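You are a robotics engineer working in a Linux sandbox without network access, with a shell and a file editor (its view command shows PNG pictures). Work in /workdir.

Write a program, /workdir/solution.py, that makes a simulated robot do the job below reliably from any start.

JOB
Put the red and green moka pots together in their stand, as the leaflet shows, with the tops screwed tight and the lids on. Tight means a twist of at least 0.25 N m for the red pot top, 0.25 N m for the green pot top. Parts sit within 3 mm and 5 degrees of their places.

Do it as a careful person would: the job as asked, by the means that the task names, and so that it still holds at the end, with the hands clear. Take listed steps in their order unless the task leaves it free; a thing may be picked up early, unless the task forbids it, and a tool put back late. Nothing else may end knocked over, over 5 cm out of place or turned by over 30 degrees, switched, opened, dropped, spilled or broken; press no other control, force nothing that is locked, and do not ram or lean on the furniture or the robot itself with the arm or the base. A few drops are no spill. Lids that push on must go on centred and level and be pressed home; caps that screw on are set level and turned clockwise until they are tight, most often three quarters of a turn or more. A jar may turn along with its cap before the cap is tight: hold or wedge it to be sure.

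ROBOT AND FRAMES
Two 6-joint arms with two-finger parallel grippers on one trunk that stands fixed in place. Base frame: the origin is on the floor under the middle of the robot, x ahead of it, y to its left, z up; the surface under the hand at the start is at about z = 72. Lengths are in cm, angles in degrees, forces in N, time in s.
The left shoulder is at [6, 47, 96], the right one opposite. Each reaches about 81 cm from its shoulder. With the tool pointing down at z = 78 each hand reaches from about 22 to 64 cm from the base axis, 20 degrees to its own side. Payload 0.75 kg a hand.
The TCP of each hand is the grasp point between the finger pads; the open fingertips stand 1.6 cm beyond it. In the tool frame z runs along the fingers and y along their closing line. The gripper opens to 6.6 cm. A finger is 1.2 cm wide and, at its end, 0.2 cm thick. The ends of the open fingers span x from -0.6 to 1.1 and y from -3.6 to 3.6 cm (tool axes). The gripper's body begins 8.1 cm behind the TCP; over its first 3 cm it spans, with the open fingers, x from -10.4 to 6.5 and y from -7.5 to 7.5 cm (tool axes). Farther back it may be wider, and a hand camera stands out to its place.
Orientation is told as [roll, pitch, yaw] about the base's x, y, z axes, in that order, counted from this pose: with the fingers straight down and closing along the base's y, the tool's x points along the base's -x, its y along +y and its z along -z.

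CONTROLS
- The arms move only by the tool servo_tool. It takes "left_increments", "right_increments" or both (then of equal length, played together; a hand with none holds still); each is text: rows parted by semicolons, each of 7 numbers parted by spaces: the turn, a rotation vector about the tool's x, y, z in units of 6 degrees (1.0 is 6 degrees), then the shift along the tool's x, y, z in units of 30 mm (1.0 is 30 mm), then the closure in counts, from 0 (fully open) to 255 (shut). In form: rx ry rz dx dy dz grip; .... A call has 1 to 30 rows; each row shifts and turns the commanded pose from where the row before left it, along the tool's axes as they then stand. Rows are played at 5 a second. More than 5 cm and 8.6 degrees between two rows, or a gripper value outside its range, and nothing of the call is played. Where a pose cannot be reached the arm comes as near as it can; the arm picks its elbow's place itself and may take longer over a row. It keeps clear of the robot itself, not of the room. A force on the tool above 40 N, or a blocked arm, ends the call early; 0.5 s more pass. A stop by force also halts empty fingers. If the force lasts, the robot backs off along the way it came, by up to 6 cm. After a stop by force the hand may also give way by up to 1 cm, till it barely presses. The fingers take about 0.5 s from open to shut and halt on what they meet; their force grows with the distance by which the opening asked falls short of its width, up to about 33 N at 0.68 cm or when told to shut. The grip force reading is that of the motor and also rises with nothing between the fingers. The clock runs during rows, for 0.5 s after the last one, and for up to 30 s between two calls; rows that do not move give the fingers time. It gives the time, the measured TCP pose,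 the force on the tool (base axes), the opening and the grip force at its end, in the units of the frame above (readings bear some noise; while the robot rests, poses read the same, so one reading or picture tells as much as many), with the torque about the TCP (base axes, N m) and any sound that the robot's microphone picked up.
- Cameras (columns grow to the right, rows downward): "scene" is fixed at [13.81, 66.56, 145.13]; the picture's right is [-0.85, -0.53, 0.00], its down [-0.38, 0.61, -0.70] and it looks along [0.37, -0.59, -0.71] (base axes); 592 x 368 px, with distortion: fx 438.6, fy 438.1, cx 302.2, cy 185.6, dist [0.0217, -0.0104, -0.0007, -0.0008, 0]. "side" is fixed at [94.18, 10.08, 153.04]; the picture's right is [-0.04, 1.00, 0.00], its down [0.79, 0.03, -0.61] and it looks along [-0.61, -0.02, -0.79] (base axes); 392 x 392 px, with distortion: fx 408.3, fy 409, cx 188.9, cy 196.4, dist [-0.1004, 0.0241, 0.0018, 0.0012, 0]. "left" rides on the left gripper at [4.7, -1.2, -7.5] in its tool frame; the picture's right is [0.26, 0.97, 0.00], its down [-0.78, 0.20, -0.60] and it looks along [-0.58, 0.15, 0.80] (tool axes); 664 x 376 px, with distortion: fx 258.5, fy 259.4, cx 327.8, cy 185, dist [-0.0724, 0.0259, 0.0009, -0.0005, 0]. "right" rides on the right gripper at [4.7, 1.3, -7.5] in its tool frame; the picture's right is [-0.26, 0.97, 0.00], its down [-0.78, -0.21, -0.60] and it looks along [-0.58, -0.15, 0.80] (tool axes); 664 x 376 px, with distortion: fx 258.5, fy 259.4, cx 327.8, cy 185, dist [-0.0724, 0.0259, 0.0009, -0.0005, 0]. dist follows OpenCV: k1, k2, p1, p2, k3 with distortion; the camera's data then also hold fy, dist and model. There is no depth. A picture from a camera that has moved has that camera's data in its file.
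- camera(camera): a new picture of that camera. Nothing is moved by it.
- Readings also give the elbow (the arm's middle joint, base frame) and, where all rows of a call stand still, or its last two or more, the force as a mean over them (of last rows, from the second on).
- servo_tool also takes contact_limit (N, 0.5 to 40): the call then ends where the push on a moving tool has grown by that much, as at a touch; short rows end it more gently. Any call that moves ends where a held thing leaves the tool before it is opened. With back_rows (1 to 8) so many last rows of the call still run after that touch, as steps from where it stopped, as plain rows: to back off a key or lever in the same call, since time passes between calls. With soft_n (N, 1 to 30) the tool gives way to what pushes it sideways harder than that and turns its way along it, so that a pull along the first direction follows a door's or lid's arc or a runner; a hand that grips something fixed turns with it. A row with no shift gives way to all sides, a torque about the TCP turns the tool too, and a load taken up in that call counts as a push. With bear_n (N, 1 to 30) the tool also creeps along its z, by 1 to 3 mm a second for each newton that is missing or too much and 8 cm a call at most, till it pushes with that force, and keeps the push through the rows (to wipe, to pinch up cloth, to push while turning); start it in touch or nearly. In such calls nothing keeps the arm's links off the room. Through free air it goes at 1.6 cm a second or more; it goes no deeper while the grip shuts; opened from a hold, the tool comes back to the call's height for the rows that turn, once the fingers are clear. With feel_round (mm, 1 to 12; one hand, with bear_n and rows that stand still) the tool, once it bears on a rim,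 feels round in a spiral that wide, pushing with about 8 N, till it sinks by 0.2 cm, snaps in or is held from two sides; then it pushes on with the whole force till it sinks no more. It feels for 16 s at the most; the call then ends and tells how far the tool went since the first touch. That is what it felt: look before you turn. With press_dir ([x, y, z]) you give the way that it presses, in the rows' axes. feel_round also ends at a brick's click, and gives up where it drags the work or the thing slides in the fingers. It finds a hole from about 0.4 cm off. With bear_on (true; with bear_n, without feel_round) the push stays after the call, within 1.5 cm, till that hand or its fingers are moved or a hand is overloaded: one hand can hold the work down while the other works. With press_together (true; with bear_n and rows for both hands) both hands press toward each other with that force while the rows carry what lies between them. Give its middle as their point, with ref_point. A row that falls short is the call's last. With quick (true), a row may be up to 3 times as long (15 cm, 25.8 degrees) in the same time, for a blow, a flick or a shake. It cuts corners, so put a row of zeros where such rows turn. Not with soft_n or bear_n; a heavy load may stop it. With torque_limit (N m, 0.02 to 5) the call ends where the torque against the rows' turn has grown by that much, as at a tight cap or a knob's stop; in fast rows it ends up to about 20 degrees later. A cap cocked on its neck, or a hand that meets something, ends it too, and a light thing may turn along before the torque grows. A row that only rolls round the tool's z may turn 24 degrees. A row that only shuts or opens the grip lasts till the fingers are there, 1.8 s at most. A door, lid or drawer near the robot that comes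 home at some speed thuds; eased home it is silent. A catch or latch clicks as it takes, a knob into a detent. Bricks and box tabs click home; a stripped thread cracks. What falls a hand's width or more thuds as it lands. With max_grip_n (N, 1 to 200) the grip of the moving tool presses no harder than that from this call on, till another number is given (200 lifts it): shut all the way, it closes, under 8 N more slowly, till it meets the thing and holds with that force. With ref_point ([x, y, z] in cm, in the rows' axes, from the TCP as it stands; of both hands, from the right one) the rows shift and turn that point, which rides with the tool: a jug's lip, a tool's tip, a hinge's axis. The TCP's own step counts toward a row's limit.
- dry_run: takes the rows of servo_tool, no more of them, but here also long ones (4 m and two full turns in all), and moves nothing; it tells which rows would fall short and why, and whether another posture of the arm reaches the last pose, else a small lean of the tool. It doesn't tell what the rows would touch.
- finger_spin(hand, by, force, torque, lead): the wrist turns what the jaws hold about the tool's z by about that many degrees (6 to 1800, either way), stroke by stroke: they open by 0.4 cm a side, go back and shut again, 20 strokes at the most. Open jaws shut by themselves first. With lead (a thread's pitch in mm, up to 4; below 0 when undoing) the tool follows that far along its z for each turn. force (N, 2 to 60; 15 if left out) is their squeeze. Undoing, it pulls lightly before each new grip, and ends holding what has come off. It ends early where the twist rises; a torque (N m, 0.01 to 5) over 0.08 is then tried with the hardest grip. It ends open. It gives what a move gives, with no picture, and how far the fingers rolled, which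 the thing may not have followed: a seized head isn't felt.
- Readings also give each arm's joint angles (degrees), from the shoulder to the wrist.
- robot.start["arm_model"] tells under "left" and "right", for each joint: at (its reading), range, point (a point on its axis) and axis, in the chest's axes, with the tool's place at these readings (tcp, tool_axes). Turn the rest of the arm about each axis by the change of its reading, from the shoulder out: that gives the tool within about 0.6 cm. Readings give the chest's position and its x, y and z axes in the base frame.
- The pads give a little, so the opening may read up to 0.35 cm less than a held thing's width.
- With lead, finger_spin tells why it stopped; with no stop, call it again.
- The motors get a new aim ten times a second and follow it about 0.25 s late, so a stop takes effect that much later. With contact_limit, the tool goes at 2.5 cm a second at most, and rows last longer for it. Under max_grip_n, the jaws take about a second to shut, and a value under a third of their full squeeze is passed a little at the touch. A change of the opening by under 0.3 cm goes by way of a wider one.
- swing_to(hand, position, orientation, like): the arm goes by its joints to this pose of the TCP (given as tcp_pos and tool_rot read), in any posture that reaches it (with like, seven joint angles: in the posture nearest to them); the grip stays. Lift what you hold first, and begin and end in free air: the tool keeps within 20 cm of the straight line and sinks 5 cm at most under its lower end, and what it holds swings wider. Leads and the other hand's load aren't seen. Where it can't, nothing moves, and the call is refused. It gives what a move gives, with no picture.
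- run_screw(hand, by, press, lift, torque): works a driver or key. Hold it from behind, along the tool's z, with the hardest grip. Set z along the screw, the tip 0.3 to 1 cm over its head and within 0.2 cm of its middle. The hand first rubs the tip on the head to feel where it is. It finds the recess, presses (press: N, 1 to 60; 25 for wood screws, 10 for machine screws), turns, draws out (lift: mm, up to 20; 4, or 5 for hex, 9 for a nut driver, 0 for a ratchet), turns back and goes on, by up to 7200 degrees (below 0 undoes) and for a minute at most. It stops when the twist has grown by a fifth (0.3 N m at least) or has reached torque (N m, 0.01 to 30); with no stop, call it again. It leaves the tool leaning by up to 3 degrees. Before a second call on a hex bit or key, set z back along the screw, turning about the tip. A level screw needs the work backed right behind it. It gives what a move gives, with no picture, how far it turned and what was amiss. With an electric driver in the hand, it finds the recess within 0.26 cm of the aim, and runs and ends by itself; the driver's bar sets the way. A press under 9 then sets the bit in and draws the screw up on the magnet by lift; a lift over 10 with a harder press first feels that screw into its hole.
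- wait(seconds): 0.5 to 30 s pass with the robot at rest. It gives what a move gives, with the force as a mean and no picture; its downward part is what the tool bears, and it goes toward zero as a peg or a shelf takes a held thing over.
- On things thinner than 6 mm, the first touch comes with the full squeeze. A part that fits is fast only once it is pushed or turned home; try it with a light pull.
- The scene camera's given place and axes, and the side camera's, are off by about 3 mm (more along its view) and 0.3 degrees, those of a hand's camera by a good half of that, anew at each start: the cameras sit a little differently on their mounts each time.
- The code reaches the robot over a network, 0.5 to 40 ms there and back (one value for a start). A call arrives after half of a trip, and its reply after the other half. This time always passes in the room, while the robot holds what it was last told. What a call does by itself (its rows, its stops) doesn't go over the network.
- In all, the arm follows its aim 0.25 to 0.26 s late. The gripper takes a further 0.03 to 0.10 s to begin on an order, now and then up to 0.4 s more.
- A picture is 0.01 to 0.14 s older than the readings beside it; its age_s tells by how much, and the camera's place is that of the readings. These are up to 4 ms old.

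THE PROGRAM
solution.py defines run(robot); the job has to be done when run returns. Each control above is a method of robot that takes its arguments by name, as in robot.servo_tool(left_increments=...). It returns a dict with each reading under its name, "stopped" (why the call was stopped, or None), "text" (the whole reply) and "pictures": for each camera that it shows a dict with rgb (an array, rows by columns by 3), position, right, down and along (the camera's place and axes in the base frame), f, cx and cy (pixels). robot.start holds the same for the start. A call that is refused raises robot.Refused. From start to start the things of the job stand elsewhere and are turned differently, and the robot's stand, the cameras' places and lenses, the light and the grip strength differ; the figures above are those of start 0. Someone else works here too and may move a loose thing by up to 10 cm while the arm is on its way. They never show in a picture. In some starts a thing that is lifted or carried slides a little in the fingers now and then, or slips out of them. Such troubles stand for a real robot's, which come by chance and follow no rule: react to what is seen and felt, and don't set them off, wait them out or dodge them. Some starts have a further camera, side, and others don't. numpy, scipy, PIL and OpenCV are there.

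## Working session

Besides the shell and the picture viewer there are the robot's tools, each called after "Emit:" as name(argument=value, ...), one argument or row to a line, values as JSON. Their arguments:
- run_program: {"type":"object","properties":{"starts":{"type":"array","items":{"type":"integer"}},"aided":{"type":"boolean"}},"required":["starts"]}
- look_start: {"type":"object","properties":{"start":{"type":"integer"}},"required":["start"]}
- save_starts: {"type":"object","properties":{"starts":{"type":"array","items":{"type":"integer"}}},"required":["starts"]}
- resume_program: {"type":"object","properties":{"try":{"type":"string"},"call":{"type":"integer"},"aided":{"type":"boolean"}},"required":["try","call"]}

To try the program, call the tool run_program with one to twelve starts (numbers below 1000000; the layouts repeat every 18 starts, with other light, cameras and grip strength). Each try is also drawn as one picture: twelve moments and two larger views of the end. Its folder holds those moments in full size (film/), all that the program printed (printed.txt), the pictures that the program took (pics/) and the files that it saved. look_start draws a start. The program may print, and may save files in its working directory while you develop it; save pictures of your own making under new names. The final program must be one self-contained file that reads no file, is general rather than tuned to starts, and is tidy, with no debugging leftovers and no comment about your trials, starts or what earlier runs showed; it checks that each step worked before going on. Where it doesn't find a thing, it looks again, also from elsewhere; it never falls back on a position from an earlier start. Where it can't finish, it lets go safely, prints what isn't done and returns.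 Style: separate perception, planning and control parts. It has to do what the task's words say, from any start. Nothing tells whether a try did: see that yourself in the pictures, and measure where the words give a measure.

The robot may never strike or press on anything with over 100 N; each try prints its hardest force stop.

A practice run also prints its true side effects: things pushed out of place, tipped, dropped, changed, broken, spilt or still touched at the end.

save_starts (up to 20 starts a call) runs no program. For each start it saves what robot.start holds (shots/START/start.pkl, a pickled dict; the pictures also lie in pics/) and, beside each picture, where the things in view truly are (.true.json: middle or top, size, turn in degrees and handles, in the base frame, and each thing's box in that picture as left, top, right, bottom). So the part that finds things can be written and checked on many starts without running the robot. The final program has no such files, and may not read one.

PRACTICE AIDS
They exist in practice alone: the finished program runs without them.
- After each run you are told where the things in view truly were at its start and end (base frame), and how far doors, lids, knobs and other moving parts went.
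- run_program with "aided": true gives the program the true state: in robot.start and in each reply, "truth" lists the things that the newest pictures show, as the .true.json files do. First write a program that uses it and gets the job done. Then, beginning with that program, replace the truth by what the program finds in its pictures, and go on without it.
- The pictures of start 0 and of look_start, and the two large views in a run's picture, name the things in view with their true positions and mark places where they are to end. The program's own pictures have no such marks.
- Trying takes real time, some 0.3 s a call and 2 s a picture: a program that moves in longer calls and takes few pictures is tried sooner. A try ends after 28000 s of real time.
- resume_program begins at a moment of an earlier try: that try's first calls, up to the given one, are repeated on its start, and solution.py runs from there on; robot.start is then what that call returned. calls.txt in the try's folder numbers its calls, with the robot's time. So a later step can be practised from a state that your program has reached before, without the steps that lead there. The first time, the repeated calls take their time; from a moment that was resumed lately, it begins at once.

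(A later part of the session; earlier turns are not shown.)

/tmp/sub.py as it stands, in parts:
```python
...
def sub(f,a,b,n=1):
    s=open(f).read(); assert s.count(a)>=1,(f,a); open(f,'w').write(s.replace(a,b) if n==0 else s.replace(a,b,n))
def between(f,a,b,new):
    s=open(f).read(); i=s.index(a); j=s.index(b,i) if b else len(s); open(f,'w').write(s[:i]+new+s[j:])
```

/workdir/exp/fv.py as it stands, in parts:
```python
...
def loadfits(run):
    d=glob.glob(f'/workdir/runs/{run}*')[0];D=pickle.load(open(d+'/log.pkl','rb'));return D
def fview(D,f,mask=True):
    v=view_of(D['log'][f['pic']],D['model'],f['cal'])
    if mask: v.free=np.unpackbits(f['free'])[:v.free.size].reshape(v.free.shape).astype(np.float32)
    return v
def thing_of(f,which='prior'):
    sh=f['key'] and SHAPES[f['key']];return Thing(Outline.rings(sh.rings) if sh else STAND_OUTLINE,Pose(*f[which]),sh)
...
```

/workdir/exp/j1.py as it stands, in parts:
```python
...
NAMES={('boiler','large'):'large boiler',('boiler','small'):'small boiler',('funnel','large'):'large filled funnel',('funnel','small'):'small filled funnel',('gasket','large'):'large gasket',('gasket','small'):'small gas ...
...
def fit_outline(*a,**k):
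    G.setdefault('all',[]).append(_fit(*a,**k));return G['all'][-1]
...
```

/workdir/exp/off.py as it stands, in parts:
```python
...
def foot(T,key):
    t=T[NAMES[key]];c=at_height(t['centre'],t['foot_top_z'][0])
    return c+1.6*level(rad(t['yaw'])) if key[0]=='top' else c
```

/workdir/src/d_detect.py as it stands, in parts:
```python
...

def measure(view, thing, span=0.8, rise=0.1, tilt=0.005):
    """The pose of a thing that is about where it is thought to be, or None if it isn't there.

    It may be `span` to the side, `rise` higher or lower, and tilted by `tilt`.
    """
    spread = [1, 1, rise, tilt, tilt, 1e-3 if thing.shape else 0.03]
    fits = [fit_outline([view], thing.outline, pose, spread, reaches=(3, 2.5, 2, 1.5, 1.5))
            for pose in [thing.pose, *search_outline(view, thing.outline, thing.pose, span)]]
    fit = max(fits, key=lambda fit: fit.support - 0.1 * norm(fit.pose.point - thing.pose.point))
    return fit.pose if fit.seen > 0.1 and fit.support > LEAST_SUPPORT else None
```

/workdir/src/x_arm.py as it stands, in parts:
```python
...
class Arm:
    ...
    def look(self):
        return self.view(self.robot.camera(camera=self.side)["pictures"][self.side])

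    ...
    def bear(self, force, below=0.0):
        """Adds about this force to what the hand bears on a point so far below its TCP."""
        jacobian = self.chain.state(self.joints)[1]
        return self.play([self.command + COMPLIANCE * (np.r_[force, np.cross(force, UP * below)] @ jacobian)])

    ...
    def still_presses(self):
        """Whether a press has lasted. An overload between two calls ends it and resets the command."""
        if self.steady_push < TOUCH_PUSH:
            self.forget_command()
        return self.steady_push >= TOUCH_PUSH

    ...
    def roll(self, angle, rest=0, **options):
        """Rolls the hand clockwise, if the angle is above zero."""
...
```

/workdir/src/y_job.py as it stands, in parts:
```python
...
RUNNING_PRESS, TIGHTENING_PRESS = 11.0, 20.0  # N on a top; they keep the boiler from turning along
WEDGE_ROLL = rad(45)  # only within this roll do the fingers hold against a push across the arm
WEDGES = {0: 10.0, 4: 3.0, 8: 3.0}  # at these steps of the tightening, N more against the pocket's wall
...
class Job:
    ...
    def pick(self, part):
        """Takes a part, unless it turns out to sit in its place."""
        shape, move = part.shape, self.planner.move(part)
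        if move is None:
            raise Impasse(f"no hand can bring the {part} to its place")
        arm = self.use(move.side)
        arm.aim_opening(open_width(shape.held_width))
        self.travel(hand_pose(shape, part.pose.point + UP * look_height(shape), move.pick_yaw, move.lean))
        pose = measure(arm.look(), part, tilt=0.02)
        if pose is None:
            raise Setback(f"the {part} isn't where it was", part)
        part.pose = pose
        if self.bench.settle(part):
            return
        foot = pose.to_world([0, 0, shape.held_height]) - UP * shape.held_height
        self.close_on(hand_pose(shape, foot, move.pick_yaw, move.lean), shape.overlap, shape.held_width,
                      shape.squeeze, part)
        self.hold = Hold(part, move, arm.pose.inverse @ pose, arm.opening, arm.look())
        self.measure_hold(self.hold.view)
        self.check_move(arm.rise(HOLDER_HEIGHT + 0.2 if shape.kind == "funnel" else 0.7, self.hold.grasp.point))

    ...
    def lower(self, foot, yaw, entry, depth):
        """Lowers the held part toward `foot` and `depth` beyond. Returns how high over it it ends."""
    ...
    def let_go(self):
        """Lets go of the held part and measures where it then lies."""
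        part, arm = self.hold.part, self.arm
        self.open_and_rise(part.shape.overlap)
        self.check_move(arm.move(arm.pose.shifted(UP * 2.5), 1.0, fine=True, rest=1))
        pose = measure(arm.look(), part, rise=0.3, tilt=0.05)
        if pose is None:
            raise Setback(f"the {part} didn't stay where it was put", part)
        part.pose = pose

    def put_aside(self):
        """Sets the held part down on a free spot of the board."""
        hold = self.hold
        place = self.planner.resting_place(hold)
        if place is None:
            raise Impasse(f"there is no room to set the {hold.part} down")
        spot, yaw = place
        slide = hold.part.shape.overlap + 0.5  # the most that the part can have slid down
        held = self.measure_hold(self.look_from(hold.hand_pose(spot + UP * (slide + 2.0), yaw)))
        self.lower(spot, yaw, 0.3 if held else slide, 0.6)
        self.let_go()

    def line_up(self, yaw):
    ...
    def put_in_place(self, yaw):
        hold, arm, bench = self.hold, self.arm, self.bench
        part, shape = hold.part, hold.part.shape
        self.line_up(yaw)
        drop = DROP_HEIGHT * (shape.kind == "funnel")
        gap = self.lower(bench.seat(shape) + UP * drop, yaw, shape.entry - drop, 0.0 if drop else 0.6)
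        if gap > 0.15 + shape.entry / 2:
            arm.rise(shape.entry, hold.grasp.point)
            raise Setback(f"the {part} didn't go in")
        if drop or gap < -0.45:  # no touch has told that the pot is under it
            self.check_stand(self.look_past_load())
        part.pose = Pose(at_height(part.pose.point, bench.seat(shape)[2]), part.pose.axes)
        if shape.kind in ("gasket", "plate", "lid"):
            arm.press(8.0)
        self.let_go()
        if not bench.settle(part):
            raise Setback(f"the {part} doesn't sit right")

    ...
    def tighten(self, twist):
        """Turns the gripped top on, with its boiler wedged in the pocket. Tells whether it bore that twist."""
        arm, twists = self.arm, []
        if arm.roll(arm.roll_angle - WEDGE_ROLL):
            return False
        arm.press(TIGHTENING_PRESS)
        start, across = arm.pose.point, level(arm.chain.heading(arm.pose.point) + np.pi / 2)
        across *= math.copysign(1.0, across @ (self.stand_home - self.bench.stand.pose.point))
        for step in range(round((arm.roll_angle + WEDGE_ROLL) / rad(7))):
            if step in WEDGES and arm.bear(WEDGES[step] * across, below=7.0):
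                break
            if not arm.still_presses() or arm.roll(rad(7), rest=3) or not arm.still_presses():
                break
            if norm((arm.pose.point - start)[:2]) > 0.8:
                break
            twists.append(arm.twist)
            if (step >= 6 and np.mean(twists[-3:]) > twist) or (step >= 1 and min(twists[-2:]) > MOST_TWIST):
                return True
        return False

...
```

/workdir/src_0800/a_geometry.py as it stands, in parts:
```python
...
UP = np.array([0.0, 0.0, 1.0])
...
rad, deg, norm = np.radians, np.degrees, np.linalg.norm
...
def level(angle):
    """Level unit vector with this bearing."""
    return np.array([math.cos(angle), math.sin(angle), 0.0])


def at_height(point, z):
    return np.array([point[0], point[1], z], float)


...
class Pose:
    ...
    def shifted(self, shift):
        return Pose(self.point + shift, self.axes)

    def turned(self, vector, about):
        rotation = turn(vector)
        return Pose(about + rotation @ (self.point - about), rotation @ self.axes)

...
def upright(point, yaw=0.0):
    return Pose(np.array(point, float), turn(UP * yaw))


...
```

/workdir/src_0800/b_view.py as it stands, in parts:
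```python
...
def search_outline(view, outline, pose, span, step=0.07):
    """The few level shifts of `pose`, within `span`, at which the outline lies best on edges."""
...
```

```bash
cd /workdir && sed -n 1,75p runs/029_start87/log.txt | cut -c1-220
```

```text
== step at call 46 t 66 real 161
pick large boiler left lean 0 yaw -35->-35 cost 0.0 spot None
  [22 #49] step/pick large boiler [29.12 30.57 73.44] d [-0.04  0.02 -0.04] tilt [ 0.1 -0.2] sup 0.81 seen 1.00  | true [29.  30.7 73.2] off [ 0.12 -0.13  0.24] t0 y-90.0
  settle True 2 [-0.    0.07 -3.65] [0.1  0.18 0.09]
  sink left 0.06 12 [-0.08  0.08] p [29.24 30.45 78.5 ] F [2.1, -1.8, 4.3] M [0.18, 0.28, 0.07] w 6.6 0.0
  grip (0.0, 20) p [29.23 30.5  78.48] F [0.1, 0.7, 6.2] M [0.06, -0.14, 0.03] w 5.82 19.7 
  [23 #66] measure_hold/measure_hold large boiler [29.19 30.57 73.47] d [ 0.07 -0.01  0.03] tilt [-0.6 -0.1] sup 0.76 seen 0.76  | true [29.  30.7 73.2] off [ 0.19 -0.13  0.27] t0 y-90.0
    grasp [0.08 0.05 5.01] [ 0.3 -0.7]
  rise 3 [0.   0.03 0.99] 
== step at call 69 t 118 real 191
!! SETBACK 1 the large boiler slipped in the fingers | lost large boiler
  [24 #73] measure_hold/measure_hold large boiler [32.09 29.67 79.25] d [-0.64  0.58 -0.05] tilt [-0.1 -0.4] sup 0.22 seen 0.74 NONE | true [32.5 29.3 77.8] off [-0.41  0.37  1.45] t1 y-91.0
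    grasp [0.08 0.05 5.01] [ 0.3 -0.7]
  settle False 10 [ 0.07 -0.07 -4.58] [-0.08 -0.21  0.12]
  sink left 1.76 18 [-0.04  0.03] p [32.45 28.86 79.65] F [1.1, 0.4, 8.9] M [0.29, 0.19, 0.07] w 5.24 17.0
  grip (6.6,) p [32.51 29.06 79.66] F [2.7, -2.1, -2.7] M [-0.13, -0.15, -0.01] w 6.61 0.2 
  rise 7 [-0.1  -0.02  3.02] 
  [25 #113] put_aside/let_go large boiler [31.5  29.41 74.56] d [-0.86  0.5  -0.08] tilt [ 2.3 -2.8] sup 0.50 seen 1.00  | true [32.1 29.2 73.2] off [-0.6   0.21  1.36] t0 y-91.0
== step at call 113 t 158 real 226
pick large boiler left lean 0 yaw -35->-35 cost 0.0 spot None
  [26 #115] step/pick large boiler [31.42 29.44 74.57] d [-0.08  0.03  0.01] tilt [ 2.5 -2.5] sup 0.53 seen 1.00  | true [32.1 29.2 73.2] off [-0.68  0.24  1.37] t0 y-91.0
  settle True 0 [-0.08  0.05 -4.15] [0.24 0.65 0.05]
  sink left -0.00 14 [0.08 0.02] p [31.56 29.22 79.56] F [0.6, -1.0, 4.3] M [0.17, 0.24, -0.04] w 6.61 0.0
  grip (0.0, 20) p [31.69 29.26 79.53] F [-0.1, -0.9, 7.9] M [0.06, -0.02, -0.02] w 5.29 19.3 
  grip (6.6,) p [31.83 29.56 79.54] F [0.2, 0.0, -2.5] M [-0.21, -0.23, 0.06] w 6.58 0.1 
  rise 7 [-0.06 -0.07  3.07] 
!! SETBACK 2 the fingers missed the large boiler | lost large boiler
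== step at call 149 t 193 real 253
pick large boiler left lean 0 yaw -35->-35 cost 0.0 spot None
  [32 #151] step/pick large boiler [32.17 28.92 73.47] d [ 0.02 -0.03 -0.01] tilt [0.2 0. ] sup 0.80 seen 1.00  | true [32.  29.1 73.2] off [ 0.17 -0.18  0.27] t0 y-91.0
  settle True 0 [-0.01  0.06 -4.04] [0.27 0.22 0.  ]
  sink left 0.04 14 [-0.11  0.11] p [32.32 28.79 78.52] F [-2.0, 1.1, 4.4] M [0.21, 0.23, -0.02] w 6.58 0.2
  grip (0.0, 20) p [32.26 28.84 78.45] F [-5.2, 4.6, 5.3] M [-0.1, -0.02, -0.05] w 5.82 19.5 
  [33 #168] measure_hold/measure_hold large boiler [32.2  28.93 73.5 ] d [0.03 0.01 0.02] tilt [-0.3 -0.4] sup 0.67 seen 0.77  | true [32.  29.1 73.2] off [ 0.2  -0.17  0.3 ] t0 y-91.0
    grasp [0.11 0.05 4.95] [-0.1 -0.5]
  rise 3 [-0.1   0.04  0.81] 
== step at call 171 t 215 real 269
  [34 #173] measure_hold/measure_hold large boiler [42.18 22.34 78.27] d [-0.06  0.03  0.02] tilt [ 0.4 -0.3] sup 0.69 seen 0.76  | true [42.1 22.5 77.9] off [ 0.08 -0.16  0.37] t0 y-91.0
    grasp [0.17 0.03 4.93] [-0.7 -0.4]
  [34 #173] measure_base/measure_stand stand [40.67 16.84 73.47] d [ 0.03 -0.02 -0.02] tilt [0. 0.] sup 0.74 seen 0.34  | true [40.5 17.  73.2] off [ 0.17 -0.16  0.27] t0 y-90.0
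  settle True 8 [ 0.03 -0.03 -2.07] [0.06 0.   0.06]
  sink left 1.29 9 [-0.06  0.05] p [40.84 22.73 80.61] F [-0.7, 0.3, 10.1] M [0.24, 0.25, 0.01] w 5.82 18.9
  rise 4 [-0.15  0.04  1.01] 
!! SETBACK 3 the large boiler didn't go in | lost None
== step at call 195 t 237 real 289
  [35 #197] measure_hold/measure_hold large boiler [41.86 22.42 77.76] d [ 0.09  0.01 -0.06] tilt [-1.  -0.2] sup 0.66 seen 0.76  | true [41.7 22.6 77.4] off [ 0.16 -0.18  0.36] t0 y-91.0
    grasp [0.11 0.09 4.98] [ 0.2 -1. ]
  [35 #197] measure_base/measure_stand stand [40.64 16.86 73.42] d [-0.03  0.01 -0.07] tilt [-0. -0.] sup 0.71 seen 0.35  | true [40.5 17.  73.2] off [ 0.14 -0.14  0.22] t0 y-90.0
  settle True 3 [-0.03  0.05 -2.27] [0.01 0.   0.1 ]
  sink left 0.64 14 [-0.07 -0.  ] p [40.8  22.79 80.01] F [2.1, -1.1, 8.9] M [0.39, 0.18, 0.04] w 5.82 19.7
  grip (6.6,) p [40.89 22.97 80.02] F [1.8, -2.4, 0.4] M [-0.09, -0.02, 0.01] w 6.59 0.1 
  rise 8 [-0.02 -0.05  3.34] 
  [36 #227] put_in_place/let_go large boiler [40.7  22.8  75.03] d [-0.02 -0.06  0.05] tilt [-0.3 -0.1] sup 0.76 seen 1.00  | true [40.6 23.  74.7] off [ 0.1  -0.2   0.33] t0 y-91.0
== step at call 227 t 263 real 310
pick small boiler left lean 0 yaw -42->-46 cost 0.0 spot None
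  [37 #229] step/pick small boiler [29.04  3.15 73.46] d [-0.   -0.03 -0.03] tilt [ 0.2 -0. ] sup 0.68 seen 1.00  | true [29.   3.3 73.2] off [ 0.04 -0.15  0.26] t0 y-90.0
  settle True 1 [ 0.07 -0.09 -3.36] [-0.25 -0.25 -0.11]
  sink left -0.04 12 [-0.05 -0.02] p [29.14  3.14 77.62] F [1.1, -2.8, 3.9] M [0.25, 0.15, 0.03] w 6.59 0.0
  grip (0.0, 20) p [29.09  3.22 77.51] F [0.0, -1.3, 5.8] M [0.13, 0.14, 0.02] w 5.1 19.3 
  [38 #245] measure_hold/measure_hold small boiler [29.08  3.23 73.5 ] d [0.04 0.08 0.04] tilt [-0.2 -0.4] sup 0.64 seen 0.80  | true [29.   3.3 73.2] off [ 0.08 -0.07  0.3 ] t0 y-90.0
    grasp [0.01 0.01 4.01] [ 0.  -0.5]
  rise 3 [-0.09  0.05  0.75] 
== step at call 248 t 282 real 324
  [39 #250] measure_hold/measure_hold small boiler [40.82 11.04 78.13] d [ 0.01  0.   -0.03] tilt [-0.4 -0.4] sup 0.67 seen 0.79  | true [40.8 11.2 77.7] off [ 0.02 -0.16  0.43] t0 y-94.0
    grasp [0.   0.01 4.04] [ 0.1 -0.5]
  [39 #250] measure_base/measure_stand stand [40.67 16.87 73.52] d [0.03 0.01 0.03] tilt [-0. -0.] sup 0.91 seen 0.23  | true [40.5 17.  73.2] off [ 0.17 -0.13  0.32] t0 y-90.0
  settle False 10 [-0.09  0.05 -1.97] [0.19 0.14 0.05]
  sink left 0.65 21 [-0.07  0.09] p [40.73 10.79 79.07] F [2.3, -3.4, 10.7] M [0.3, 0.2, -0.01] w 5.1 18.9
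  grip (6.6,) p [40.94 11.   79.05] F [3.6, -4.2, 0.3] M [-0.16, -0.05, 0.01] w 6.6 0.1 
  rise 8 [-0.06 -0.03  3.18] 
  [40 #294] put_in_place/let_go small boiler [40.74 10.72 75.05] d [ 0.01 -0.05  0.07] tilt [-0.4  0.2] sup 0.73 seen 1.00  | true [40.7 10.9 74.7] off [ 0.04 -0.18  0.35] t0 y-94.0
== step at call 294 t 320 real 356
pick large funnel left lean 0 yaw -32->-35 cost 0.0 spot None
  [41 #296] step/pick large funnel [49.25 20.39 73.59] d [ 0.02 -0.02  0.01] tilt [-0.2 -0.1] sup 0.77 seen 1.00  | true [49.1 20.6 73.2] off [ 0.15 -0.21  0.39] t0 y68.0
  settle True 1 [-0.05  0.02 -1.4 ] [-0.06  0.02 -0.21]
```

```bash
cd /workdir && sh(){ awk -v a=$2 -v b=$3 '$1>=a && $1<=b' runs/$1/trace.txt | cut -d' ' -f1,5- | cut -c1-260; echo; }; sh 029_start75 678 691; sh 029_start75 727 737; sh 029_start75 770 780; sh 029_start76 642 653; sh 029_start76 690 700
```

```text
678 30 {'torque_limit': 0.12} p [39.82, 18.59, 83.51] rot [3.4, 1.8, 120.4] F [1.2, -0.5, 0.4] M [0.03, 0.01, -0.1] w 5.77 31.7 ['stopped in row 3 (left hand): the torque grew by the amount asked; the commanded pose is now the measured one']
679 15 {} p [39.73, 18.55, 83.51] rot [-3.0, 2.3, 7.8] F [-6.1, 4.3, -2.2] M [-0.17, -0.15, 0.09] w 5.76 31.1 []
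680 1 {} p [39.73, 18.57, 83.49] rot [-2.9, 2.4, 7.5] F [-1.5, 0.9, 8.6] M [-0.01, 0.09, -0.06] w 5.76 31.0 []
681 1 {} p [39.74, 18.59, 83.46] rot [-3.0, 2.5, 7.5] F [-2.5, 0.9, 16.9] M [-0.25, -0.22, -0.03] w 5.76 31.3 []
682 1 {} p [39.73, 18.57, 83.47] rot [-3.0, 2.5, 7.5] F [-0.9, 0.6, 24.4] M [-0.19, 0.02, -0.04] w 5.76 31.0 []
683 1 {} p [39.7, 18.55, 83.47] rot [-3.0, 2.5, 7.4] F [12.3, 1.4, 31.5] M [0.92, -0.08, -0.12] w 5.77 31.4 []
684 4 {} p [39.56, 18.51, 83.49] rot [-3.6, 2.5, 1.7] F [11.0, 0.0, 32.2] M [1.24, 0.14, 0.07] w 5.77 30.3 []
685 4 {} p [39.42, 18.45, 83.45] rot [-3.8, 2.3, -4.8] F [5.6, 5.6, 31.5] M [1.0, 0.19, 0.29] w 5.74 29.8 []
686 4 {} p [39.39, 18.46, 83.45] rot [-4.0, 1.9, -11.2] F [1.5, 7.9, 32.0] M [1.06, -0.18, 0.36] w 5.74 30.8 []
687 4 {} p [39.29, 18.57, 83.45] rot [-4.1, 1.8, -19.0] F [-0.9, 10.8, 31.4] M [0.88, -0.27, 0.26] w 5.71 28.3 []
688 1 {} p [39.28, 18.56, 83.45] rot [-4.1, 1.7, -19.4] F [-0.7, 12.7, 31.0] M [1.1, -0.43, 0.09] w 5.71 27.8 []
689 4 {} p [39.14, 18.65, 83.46] rot [-4.2, 1.8, -25.7] F [0.4, 13.6, 32.9] M [0.89, -0.14, 0.34] w 5.59 32.8 []
690 4 {} p [39.17, 18.76, 83.53] rot [-4.3, 1.6, -29.6] F [-2.2, 1.0, 4.3] M [-0.17, -0.28, -0.24] w 5.56 31.3 ['stopped in row 3 (left hand): the force on the tool passed its limit at 45 N (the readings are from after the stop); the commanded pose is now the 
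691 1 {} p [39.16, 18.75, 83.54] rot [-4.4, 1.6, -29.1] F [-2.8, 2.2, 1.8] M [-0.09, -0.21, -0.11] w 5.56 31.5 []

727 1 {'max_grip_n': 200} p [39.89, 18.27, 83.71] rot [-1.8, 3.5, 24.8] F [0.6, -0.4, 4.7] M [0.21, 0.28, 0.02] w 5.84 32.4 []
728 3 {} p [40.0, 18.33, 83.68] rot [-2.8, 2.7, 7.3] F [1.9, 0.3, 6.0] M [0.11, 0.1, 0.13] w 5.83 33.2 []
729 1 {} p [40.0, 18.32, 83.64] rot [-2.9, 2.6, 7.0] F [1.1, -0.5, 13.6] M [-0.17, -0.1, 0.06] w 5.83 32.9 []
730 1 {} p [39.94, 18.34, 83.48] rot [-2.9, 2.7, 7.1] F [5.8, -3.0, 23.6] M [-0.15, 0.1, -0.02] w 5.8 31.8 []
731 1 {} p [39.94, 18.34, 83.47] rot [-2.9, 2.6, 7.1] F [2.7, -0.4, 25.8] M [-0.39, -0.01, -0.03] w 5.8 31.6 []
732 1 {} p [39.9, 18.28, 83.44] rot [-3.0, 2.8, 7.0] F [11.5, 5.2, 27.9] M [0.61, -0.08, -0.16] w 5.78 31.6 []
733 4 {} p [39.7, 18.22, 83.48] rot [-3.4, 2.9, 1.4] F [7.6, 8.4, 30.0] M [0.57, 0.09, 0.23] w 5.8 32.2 []
734 4 {} p [39.41, 18.29, 83.45] rot [-3.6, 3.2, -5.8] F [-0.5, 12.3, 27.8] M [0.47, -0.35, 0.23] w 5.71 29.3 []
735 4 {} p [39.3, 18.35, 83.48] rot [-3.8, 3.0, -11.2] F [1.8, 9.8, 36.2] M [0.6, -0.2, 0.57] w 5.69 28.6 []
736 4 {} p [39.14, 18.48, 83.54] rot [-3.7, 3.0, -17.4] F [-3.6, 3.6, 4.7] M [-0.09, -0.31, -0.08] w 5.65 26.6 ['stopped in row 3 (left hand): the force on the tool passed its limit at 46 N (the readings are from after the stop); the commanded pose is now the 
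737 1 {} p [39.14, 18.47, 83.55] rot [-3.8, 3.0, -17.2] F [-3.4, 1.8, 1.6] M [0.0, -0.16, -0.02] w 5.65 26.5 []

770 1 {'max_grip_n': 200} p [39.96, 18.31, 83.76] rot [3.6, 1.0, 127.3] F [-1.7, 1.5, 6.9] M [-0.28, 0.06, 0.02] w 5.89 32.5 []
771 16 {} p [40.03, 18.33, 83.69] rot [-2.8, 2.6, 7.3] F [-2.2, 2.1, 3.7] M [-0.06, -0.09, 0.13] w 5.88 32.6 []
772 1 {} p [40.03, 18.33, 83.67] rot [-2.8, 2.6, 6.9] F [-2.3, 1.7, 12.9] M [-0.15, -0.08, 0.15] w 5.88 32.1 []
773 1 {} p [40.01, 18.33, 83.5] rot [-2.9, 2.8, 6.3] F [3.6, -3.6, 18.7] M [0.0, 0.12, -0.07] w 5.84 31.8 []
774 1 {} p [40.02, 18.33, 83.48] rot [-2.9, 2.7, 6.3] F [-0.6, -0.9, 26.8] M [-0.5, -0.22, -0.04] w 5.84 32.2 []
775 1 {} p [39.97, 18.29, 83.47] rot [-2.9, 2.9, 6.4] F [5.7, 6.1, 30.1] M [0.09, -0.45, -0.13] w 5.84 32.2 []
776 4 {} p [39.78, 18.25, 83.46] rot [-3.3, 3.0, 0.6] F [6.0, 3.6, 32.9] M [0.45, -0.16, 0.03] w 5.75 29.6 []
777 4 {} p [39.68, 18.22, 83.43] rot [-3.7, 2.8, -5.8] F [9.7, 1.8, 36.9] M [0.95, 0.09, 0.27] w 5.76 28.9 []
778 4 {} p [39.49, 18.23, 83.46] rot [-4.1, 2.8, -12.4] F [7.5, 2.8, 36.5] M [1.0, -0.2, 0.45] w 5.76 29.0 []
779 4 {} p [39.32, 18.3, 83.53] rot [-4.1, 2.7, -17.7] F [-3.0, 3.2, 3.6] M [-0.09, -0.28, -0.22] w 5.72 26.5 ['stopped in row 3 (left hand): the force on the tool passed its limit at 45 N (the readings are from after the stop); the commanded pose is now the m
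780 1 {} p [39.32, 18.3, 83.54] rot [-4.1, 2.7, -17.4] F [-3.4, 3.4, 1.9] M [-0.04, -0.2, -0.1] w 5.72 26.5 []

642 1 {} p [40.37, 17.52, 83.36] rot [0.7, -3.3, 3.8] F [5.2, -5.1, 12.9] M [0.4, 0.38, 0.14] w 5.79 28.1 []
643 1 {} p [40.36, 17.52, 83.35] rot [0.7, -3.3, 3.6] F [6.4, -4.5, 19.1] M [0.43, 0.18, 0.14] w 5.79 28.0 []
644 1 {} p [40.34, 17.52, 83.34] rot [0.7, -3.2, 3.6] F [0.0, 0.1, 18.8] M [-0.29, -0.22, 0.05] w 5.79 28.3 []
645 1 {} p [40.35, 17.51, 83.33] rot [0.7, -3.2, 3.6] F [6.6, -5.9, 31.5] M [0.31, 0.47, 0.09] w 5.79 28.0 []
646 1 {} p [40.31, 17.48, 83.34] rot [0.6, -3.1, 3.4] F [4.8, 7.7, 29.5] M [0.7, -0.32, 0.03] w 5.79 28.3 []
647 4 {} p [40.31, 17.46, 83.32] rot [0.8, -2.9, -2.2] F [5.6, 6.6, 32.0] M [0.96, -0.06, 0.27] w 5.79 28.0 []
648 4 {} p [40.22, 17.44, 83.31] rot [1.1, -2.6, -8.9] F [6.5, 3.0, 36.5] M [1.2, -0.12, 0.41] w 5.74 27.8 []
649 4 {} p [40.13, 17.44, 83.32] rot [1.3, -2.3, -15.5] F [2.8, 7.4, 34.0] M [1.11, -0.39, 0.43] w 5.74 27.9 []
650 4 {} p [40.08, 17.45, 83.32] rot [1.5, -2.0, -21.8] F [6.1, 5.1, 35.2] M [1.04, -0.09, 0.65] w 5.8 28.3 []
651 1 {} p [40.08, 17.44, 83.32] rot [1.6, -2.0, -22.6] F [7.5, 5.5, 37.2] M [1.41, -0.31, 0.47] w 5.8 27.8 []
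652 4 {} p [40.05, 17.43, 83.38] rot [1.7, -1.8, -26.1] F [-3.0, 3.4, -0.1] M [0.03, -0.08, -0.1] w 5.8 27.7 ['stopped in row 3 (left hand): the force on the tool passed its limit at 46 N (the readings are from after the stop); the commanded pose is now the me
653 1 {} p [40.06, 17.42, 83.38] rot [1.7, -1.9, -25.9] F [2.0, -2.0, 3.3] M [0.38, 0.15, 0.01] w 5.8 28.0 []

690 1 {'max_grip_n': 200} p [40.27, 17.32, 83.52] rot [0.0, -3.1, 18.1] F [1.5, -1.6, 6.2] M [0.33, 0.17, -0.01] w 5.78 31.2 []
691 2 {} p [40.42, 17.38, 83.48] rot [0.8, -3.2, 3.4] F [-1.4, 0.9, 5.9] M [0.07, -0.17, 0.13] w 5.78 30.6 []
692 1 {} p [40.41, 17.39, 83.44] rot [0.7, -3.2, 3.1] F [3.5, -4.4, 15.7] M [0.2, 0.17, 0.18] w 5.78 30.7 []
693 1 {} p [40.35, 17.39, 83.32] rot [0.8, -3.1, 3.0] F [1.5, -1.2, 21.1] M [0.07, -0.08, 0.15] w 5.8 30.7 []
694 1 {} p [40.34, 17.4, 83.31] rot [0.8, -3.0, 2.8] F [2.0, -1.5, 26.5] M [0.16, 0.19, 0.17] w 5.8 30.3 []
695 1 {} p [40.3, 17.36, 83.31] rot [0.8, -2.8, 2.7] F [0.1, 11.9, 25.3] M [0.5, -0.39, -0.08] w 5.8 30.2 []
696 4 {} p [40.16, 17.29, 83.28] rot [0.9, -2.3, -2.1] F [3.3, 9.6, 26.7] M [0.75, -0.24, 0.45] w 5.84 30.3 []
697 4 {} p [39.92, 17.35, 83.28] rot [1.3, -1.6, -9.5] F [3.6, 8.8, 32.8] M [0.91, -0.29, 0.42] w 5.78 29.1 []
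698 4 {} p [39.77, 17.4, 83.27] rot [1.7, -1.1, -15.8] F [2.9, 7.2, 36.5] M [0.94, -0.22, 0.64] w 5.71 27.8 []
699 4 {} p [39.6, 17.57, 83.31] rot [2.0, -0.5, -22.6] F [0.9, -0.7, 8.1] M [0.24, -0.05, -0.34] w 5.67 24.8 ['stopped in row 4 (left hand): the force on the tool passed its limit at 47 N (the readings are from after the stop); the commanded pose is now the me
700 1 {} p [39.59, 17.56, 83.33] rot [2.0, -0.6, -22.0] F [-2.6, 1.8, 4.0] M [0.01, -0.08, -0.18] w 5.67 25.4 []
```

```bash
cd /workdir && cat > /tmp/ed2.py <<'EOF'
import sys; sys.path.insert(0,'exp')
from sub import *
D,P,Y='src/d_detect.py','src/p_plan.py','src/y_job.py'
between(D,"    spread = [1, 1, rise, tilt, tilt, 1e-3 if thing.shape else 0.03]","    return fit.pose if fit.seen",'''    def fits(start, tilt):
        spread = [1, 1, rise, tilt, tilt, 1e-3 if thing.shape else 0.03]
        return [fit_outline([view], thing.outline, pose, spread, reaches=(3, 2.5, 2, 1.5, 1.5))
                for pose in [start, *search_outline(view, thing.outline, start, span)]]

    def merit(fit):
        return fit.support - 0.1 * norm(fit.pose.point - thing.pose.point)

    fit = max(fits(thing.pose, tilt), key=merit)
    if thing.shape and thing.shape.kind == "lid" and fit.support < 0.7:  # it may hang on the rim by one side
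        leaning = [thing.pose.turned(level(rad(way)) * rad(8), thing.middle) for way in range(0, 360, 60)]
        fit = max([fit] + [other for pose in leaning for other in fits(pose.shifted(UP * 0.3), 0.06)], key=merit)
''')
sub(Y,"if gap > 0.15 + shape.entry / 2:","if gap > 0.2 + shape.entry / 4:")
sub(Y,'''        self.lower(spot, yaw, 0.3 if held else slide, 0.6)
''','''        self.lower(spot, yaw, 0.3 if held else slide, 0.6)
        hold.part.pose = upright(at_height(hold.part.pose.point, spot[2]), hold.part.pose.yaw)
''')
sub(Y,'''            if not arm.still_presses() or arm.roll(rad(7), rest=3)''','''            if arm.push > MOST_PUSH and arm.bear((arm.push - MOST_PUSH + 3.0) * UP):
                break
            if not arm.still_presses() or arm.roll(rad(7), rest=3)''')
sub(Y,'''WEDGE_ROLL = rad(45)''','''MOST_PUSH = 30.0  # N as read; the push grows as the pot rolls along the pocket's wall
WEDGE_ROLL = rad(45)''')
EOF
python3 /tmp/ed2.py && ./build.sh core exp/j1.py exp/go.py && cd exp && cat > tilt2.py <<'EOF'
from fv import *
for run in sys.argv[1:]:
  for d in sorted(glob.glob(f'/workdir/runs/{run}*')):
    D=loadfits(d.split('/')[-1])
    for f in D['fits']:
        if f['key'] and f['key'][0]=='lid' and f['support']<0.7:
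            T=D['log'][f['pic']]['truth'].get(NAMES[f['key']]);tt=T['tilt'] if T else -1
            v=fview(D,f);t=thing_of(f);p=measure(v,t,**f['kw']);c=foot(D['log'][f['pic']]['truth'],f['key'])
            print(d[-11:],f['pic'],f['who'],t,'true tilt',tt,'| sup %.2f tilt %.1f'%(f['support'],deg(Pose(*f['fit']).tilt)),f['fit'][0]-c,'|',p and ('%.1f'%deg(p.tilt),p.point-c))
EOF
python3 tilt2.py 029 028_start7[2379] 028_start8[123]
```

```text
029_start75 97 measure_hold small lid true tilt 1 | sup 0.66 tilt 0.1 [0.29 0.54 0.17] | ('0.1', array([0.29, 0.54, 0.17]))
029_start84 86 measure_hold small lid true tilt 1 | sup 0.64 tilt 1.4 [-0.22  0.28 -0.04] | ('5.3', array([-0.16,  0.28,  0.16]))
029_start85 93 measure_hold small lid true tilt 1 | sup 0.68 tilt 1.3 [0.1  0.41 0.47] | ('1.3', array([0.1 , 0.41, 0.47]))
029_start89 82 measure_hold small lid true tilt 1 | sup 0.67 tilt 0.7 [0.31 0.22 0.12] | ('0.7', array([0.31, 0.22, 0.12]))
029_start89 83 let_go small lid true tilt 8 | sup 0.60 tilt 3.3 [0.49 0.41 0.16] | ('7.1', array([0.52, 0.43, 0.4 ]))
029_start89 85 pick small lid true tilt 8 | sup 0.37 tilt 0.6 [ 0.78  0.3  -0.09] | ('7.9', array([0.54, 0.43, 0.24]))
028_start73 81 measure_hold small lid true tilt 1 | sup 0.54 tilt 2.1 [0.14 0.15 0.09] | ('8.3', array([0.3 , 0.34, 0.19]))
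028_start77 81 measure_hold small lid true tilt 1 | sup 0.69 tilt 2.5 [-0.45 -0.1   0.21] | ('2.5', array([-0.45, -0.1 ,  0.21]))
028_start81 88 measure_hold small lid true tilt 0 | sup 0.65 tilt 0.4 [-0.07  0.56  0.35] | ('0.4', array([-0.07,  0.56,  0.35]))
028_start82 87 measure_hold small lid true tilt 1 | sup 0.65 tilt 0.4 [0.43 0.44 0.08] | ('0.5', array([0.44, 0.44, 0.08]))
028_start83 82 measure_hold small lid true tilt 1 | sup 0.66 tilt 0.3 [ 0.25 -0.11  0.1 ] | ('0.3', array([ 0.25, -0.11,  0.1 ]))
```

```bash
cd /workdir && cat > /tmp/ed3.py <<'EOF'
import sys; sys.path.insert(0,'exp')
from sub import *
D,P,Y='src/d_detect.py','src/p_plan.py','src/y_job.py'
sub(D,"def measure(view, thing, span=0.8, rise=0.1, tilt=0.005):","def measure(view, thing, span=0.8, rise=0.1, tilt=0.005, askew=False):")
sub(D,"""and tilted by `tilt`.
""","""and tilted by `tilt`. With `askew` it may
    also hang by one side on the rim of the part under it.
""")
sub(D,'''    if thing.shape and thing.shape.kind == "lid" and fit.support < 0.7:  # it may hang on the rim by one side
''','''    if askew and fit.support < 0.7:
''')
sub(Y,"pose = measure(arm.look(), part, tilt=0.02)",'pose = measure(arm.look(), part, tilt=0.02, askew=shape.kind == "lid")')
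sub(Y,"pose = measure(arm.look(), part, rise=0.3, tilt=0.05)",'pose = measure(arm.look(), part, rise=0.3, tilt=0.05, askew=part.shape.kind == "lid")')
EOF
python3 /tmp/ed3.py && ./build.sh core exp/j1.py exp/go.py && cp -r src src_0905
```

```text
(no output)
```

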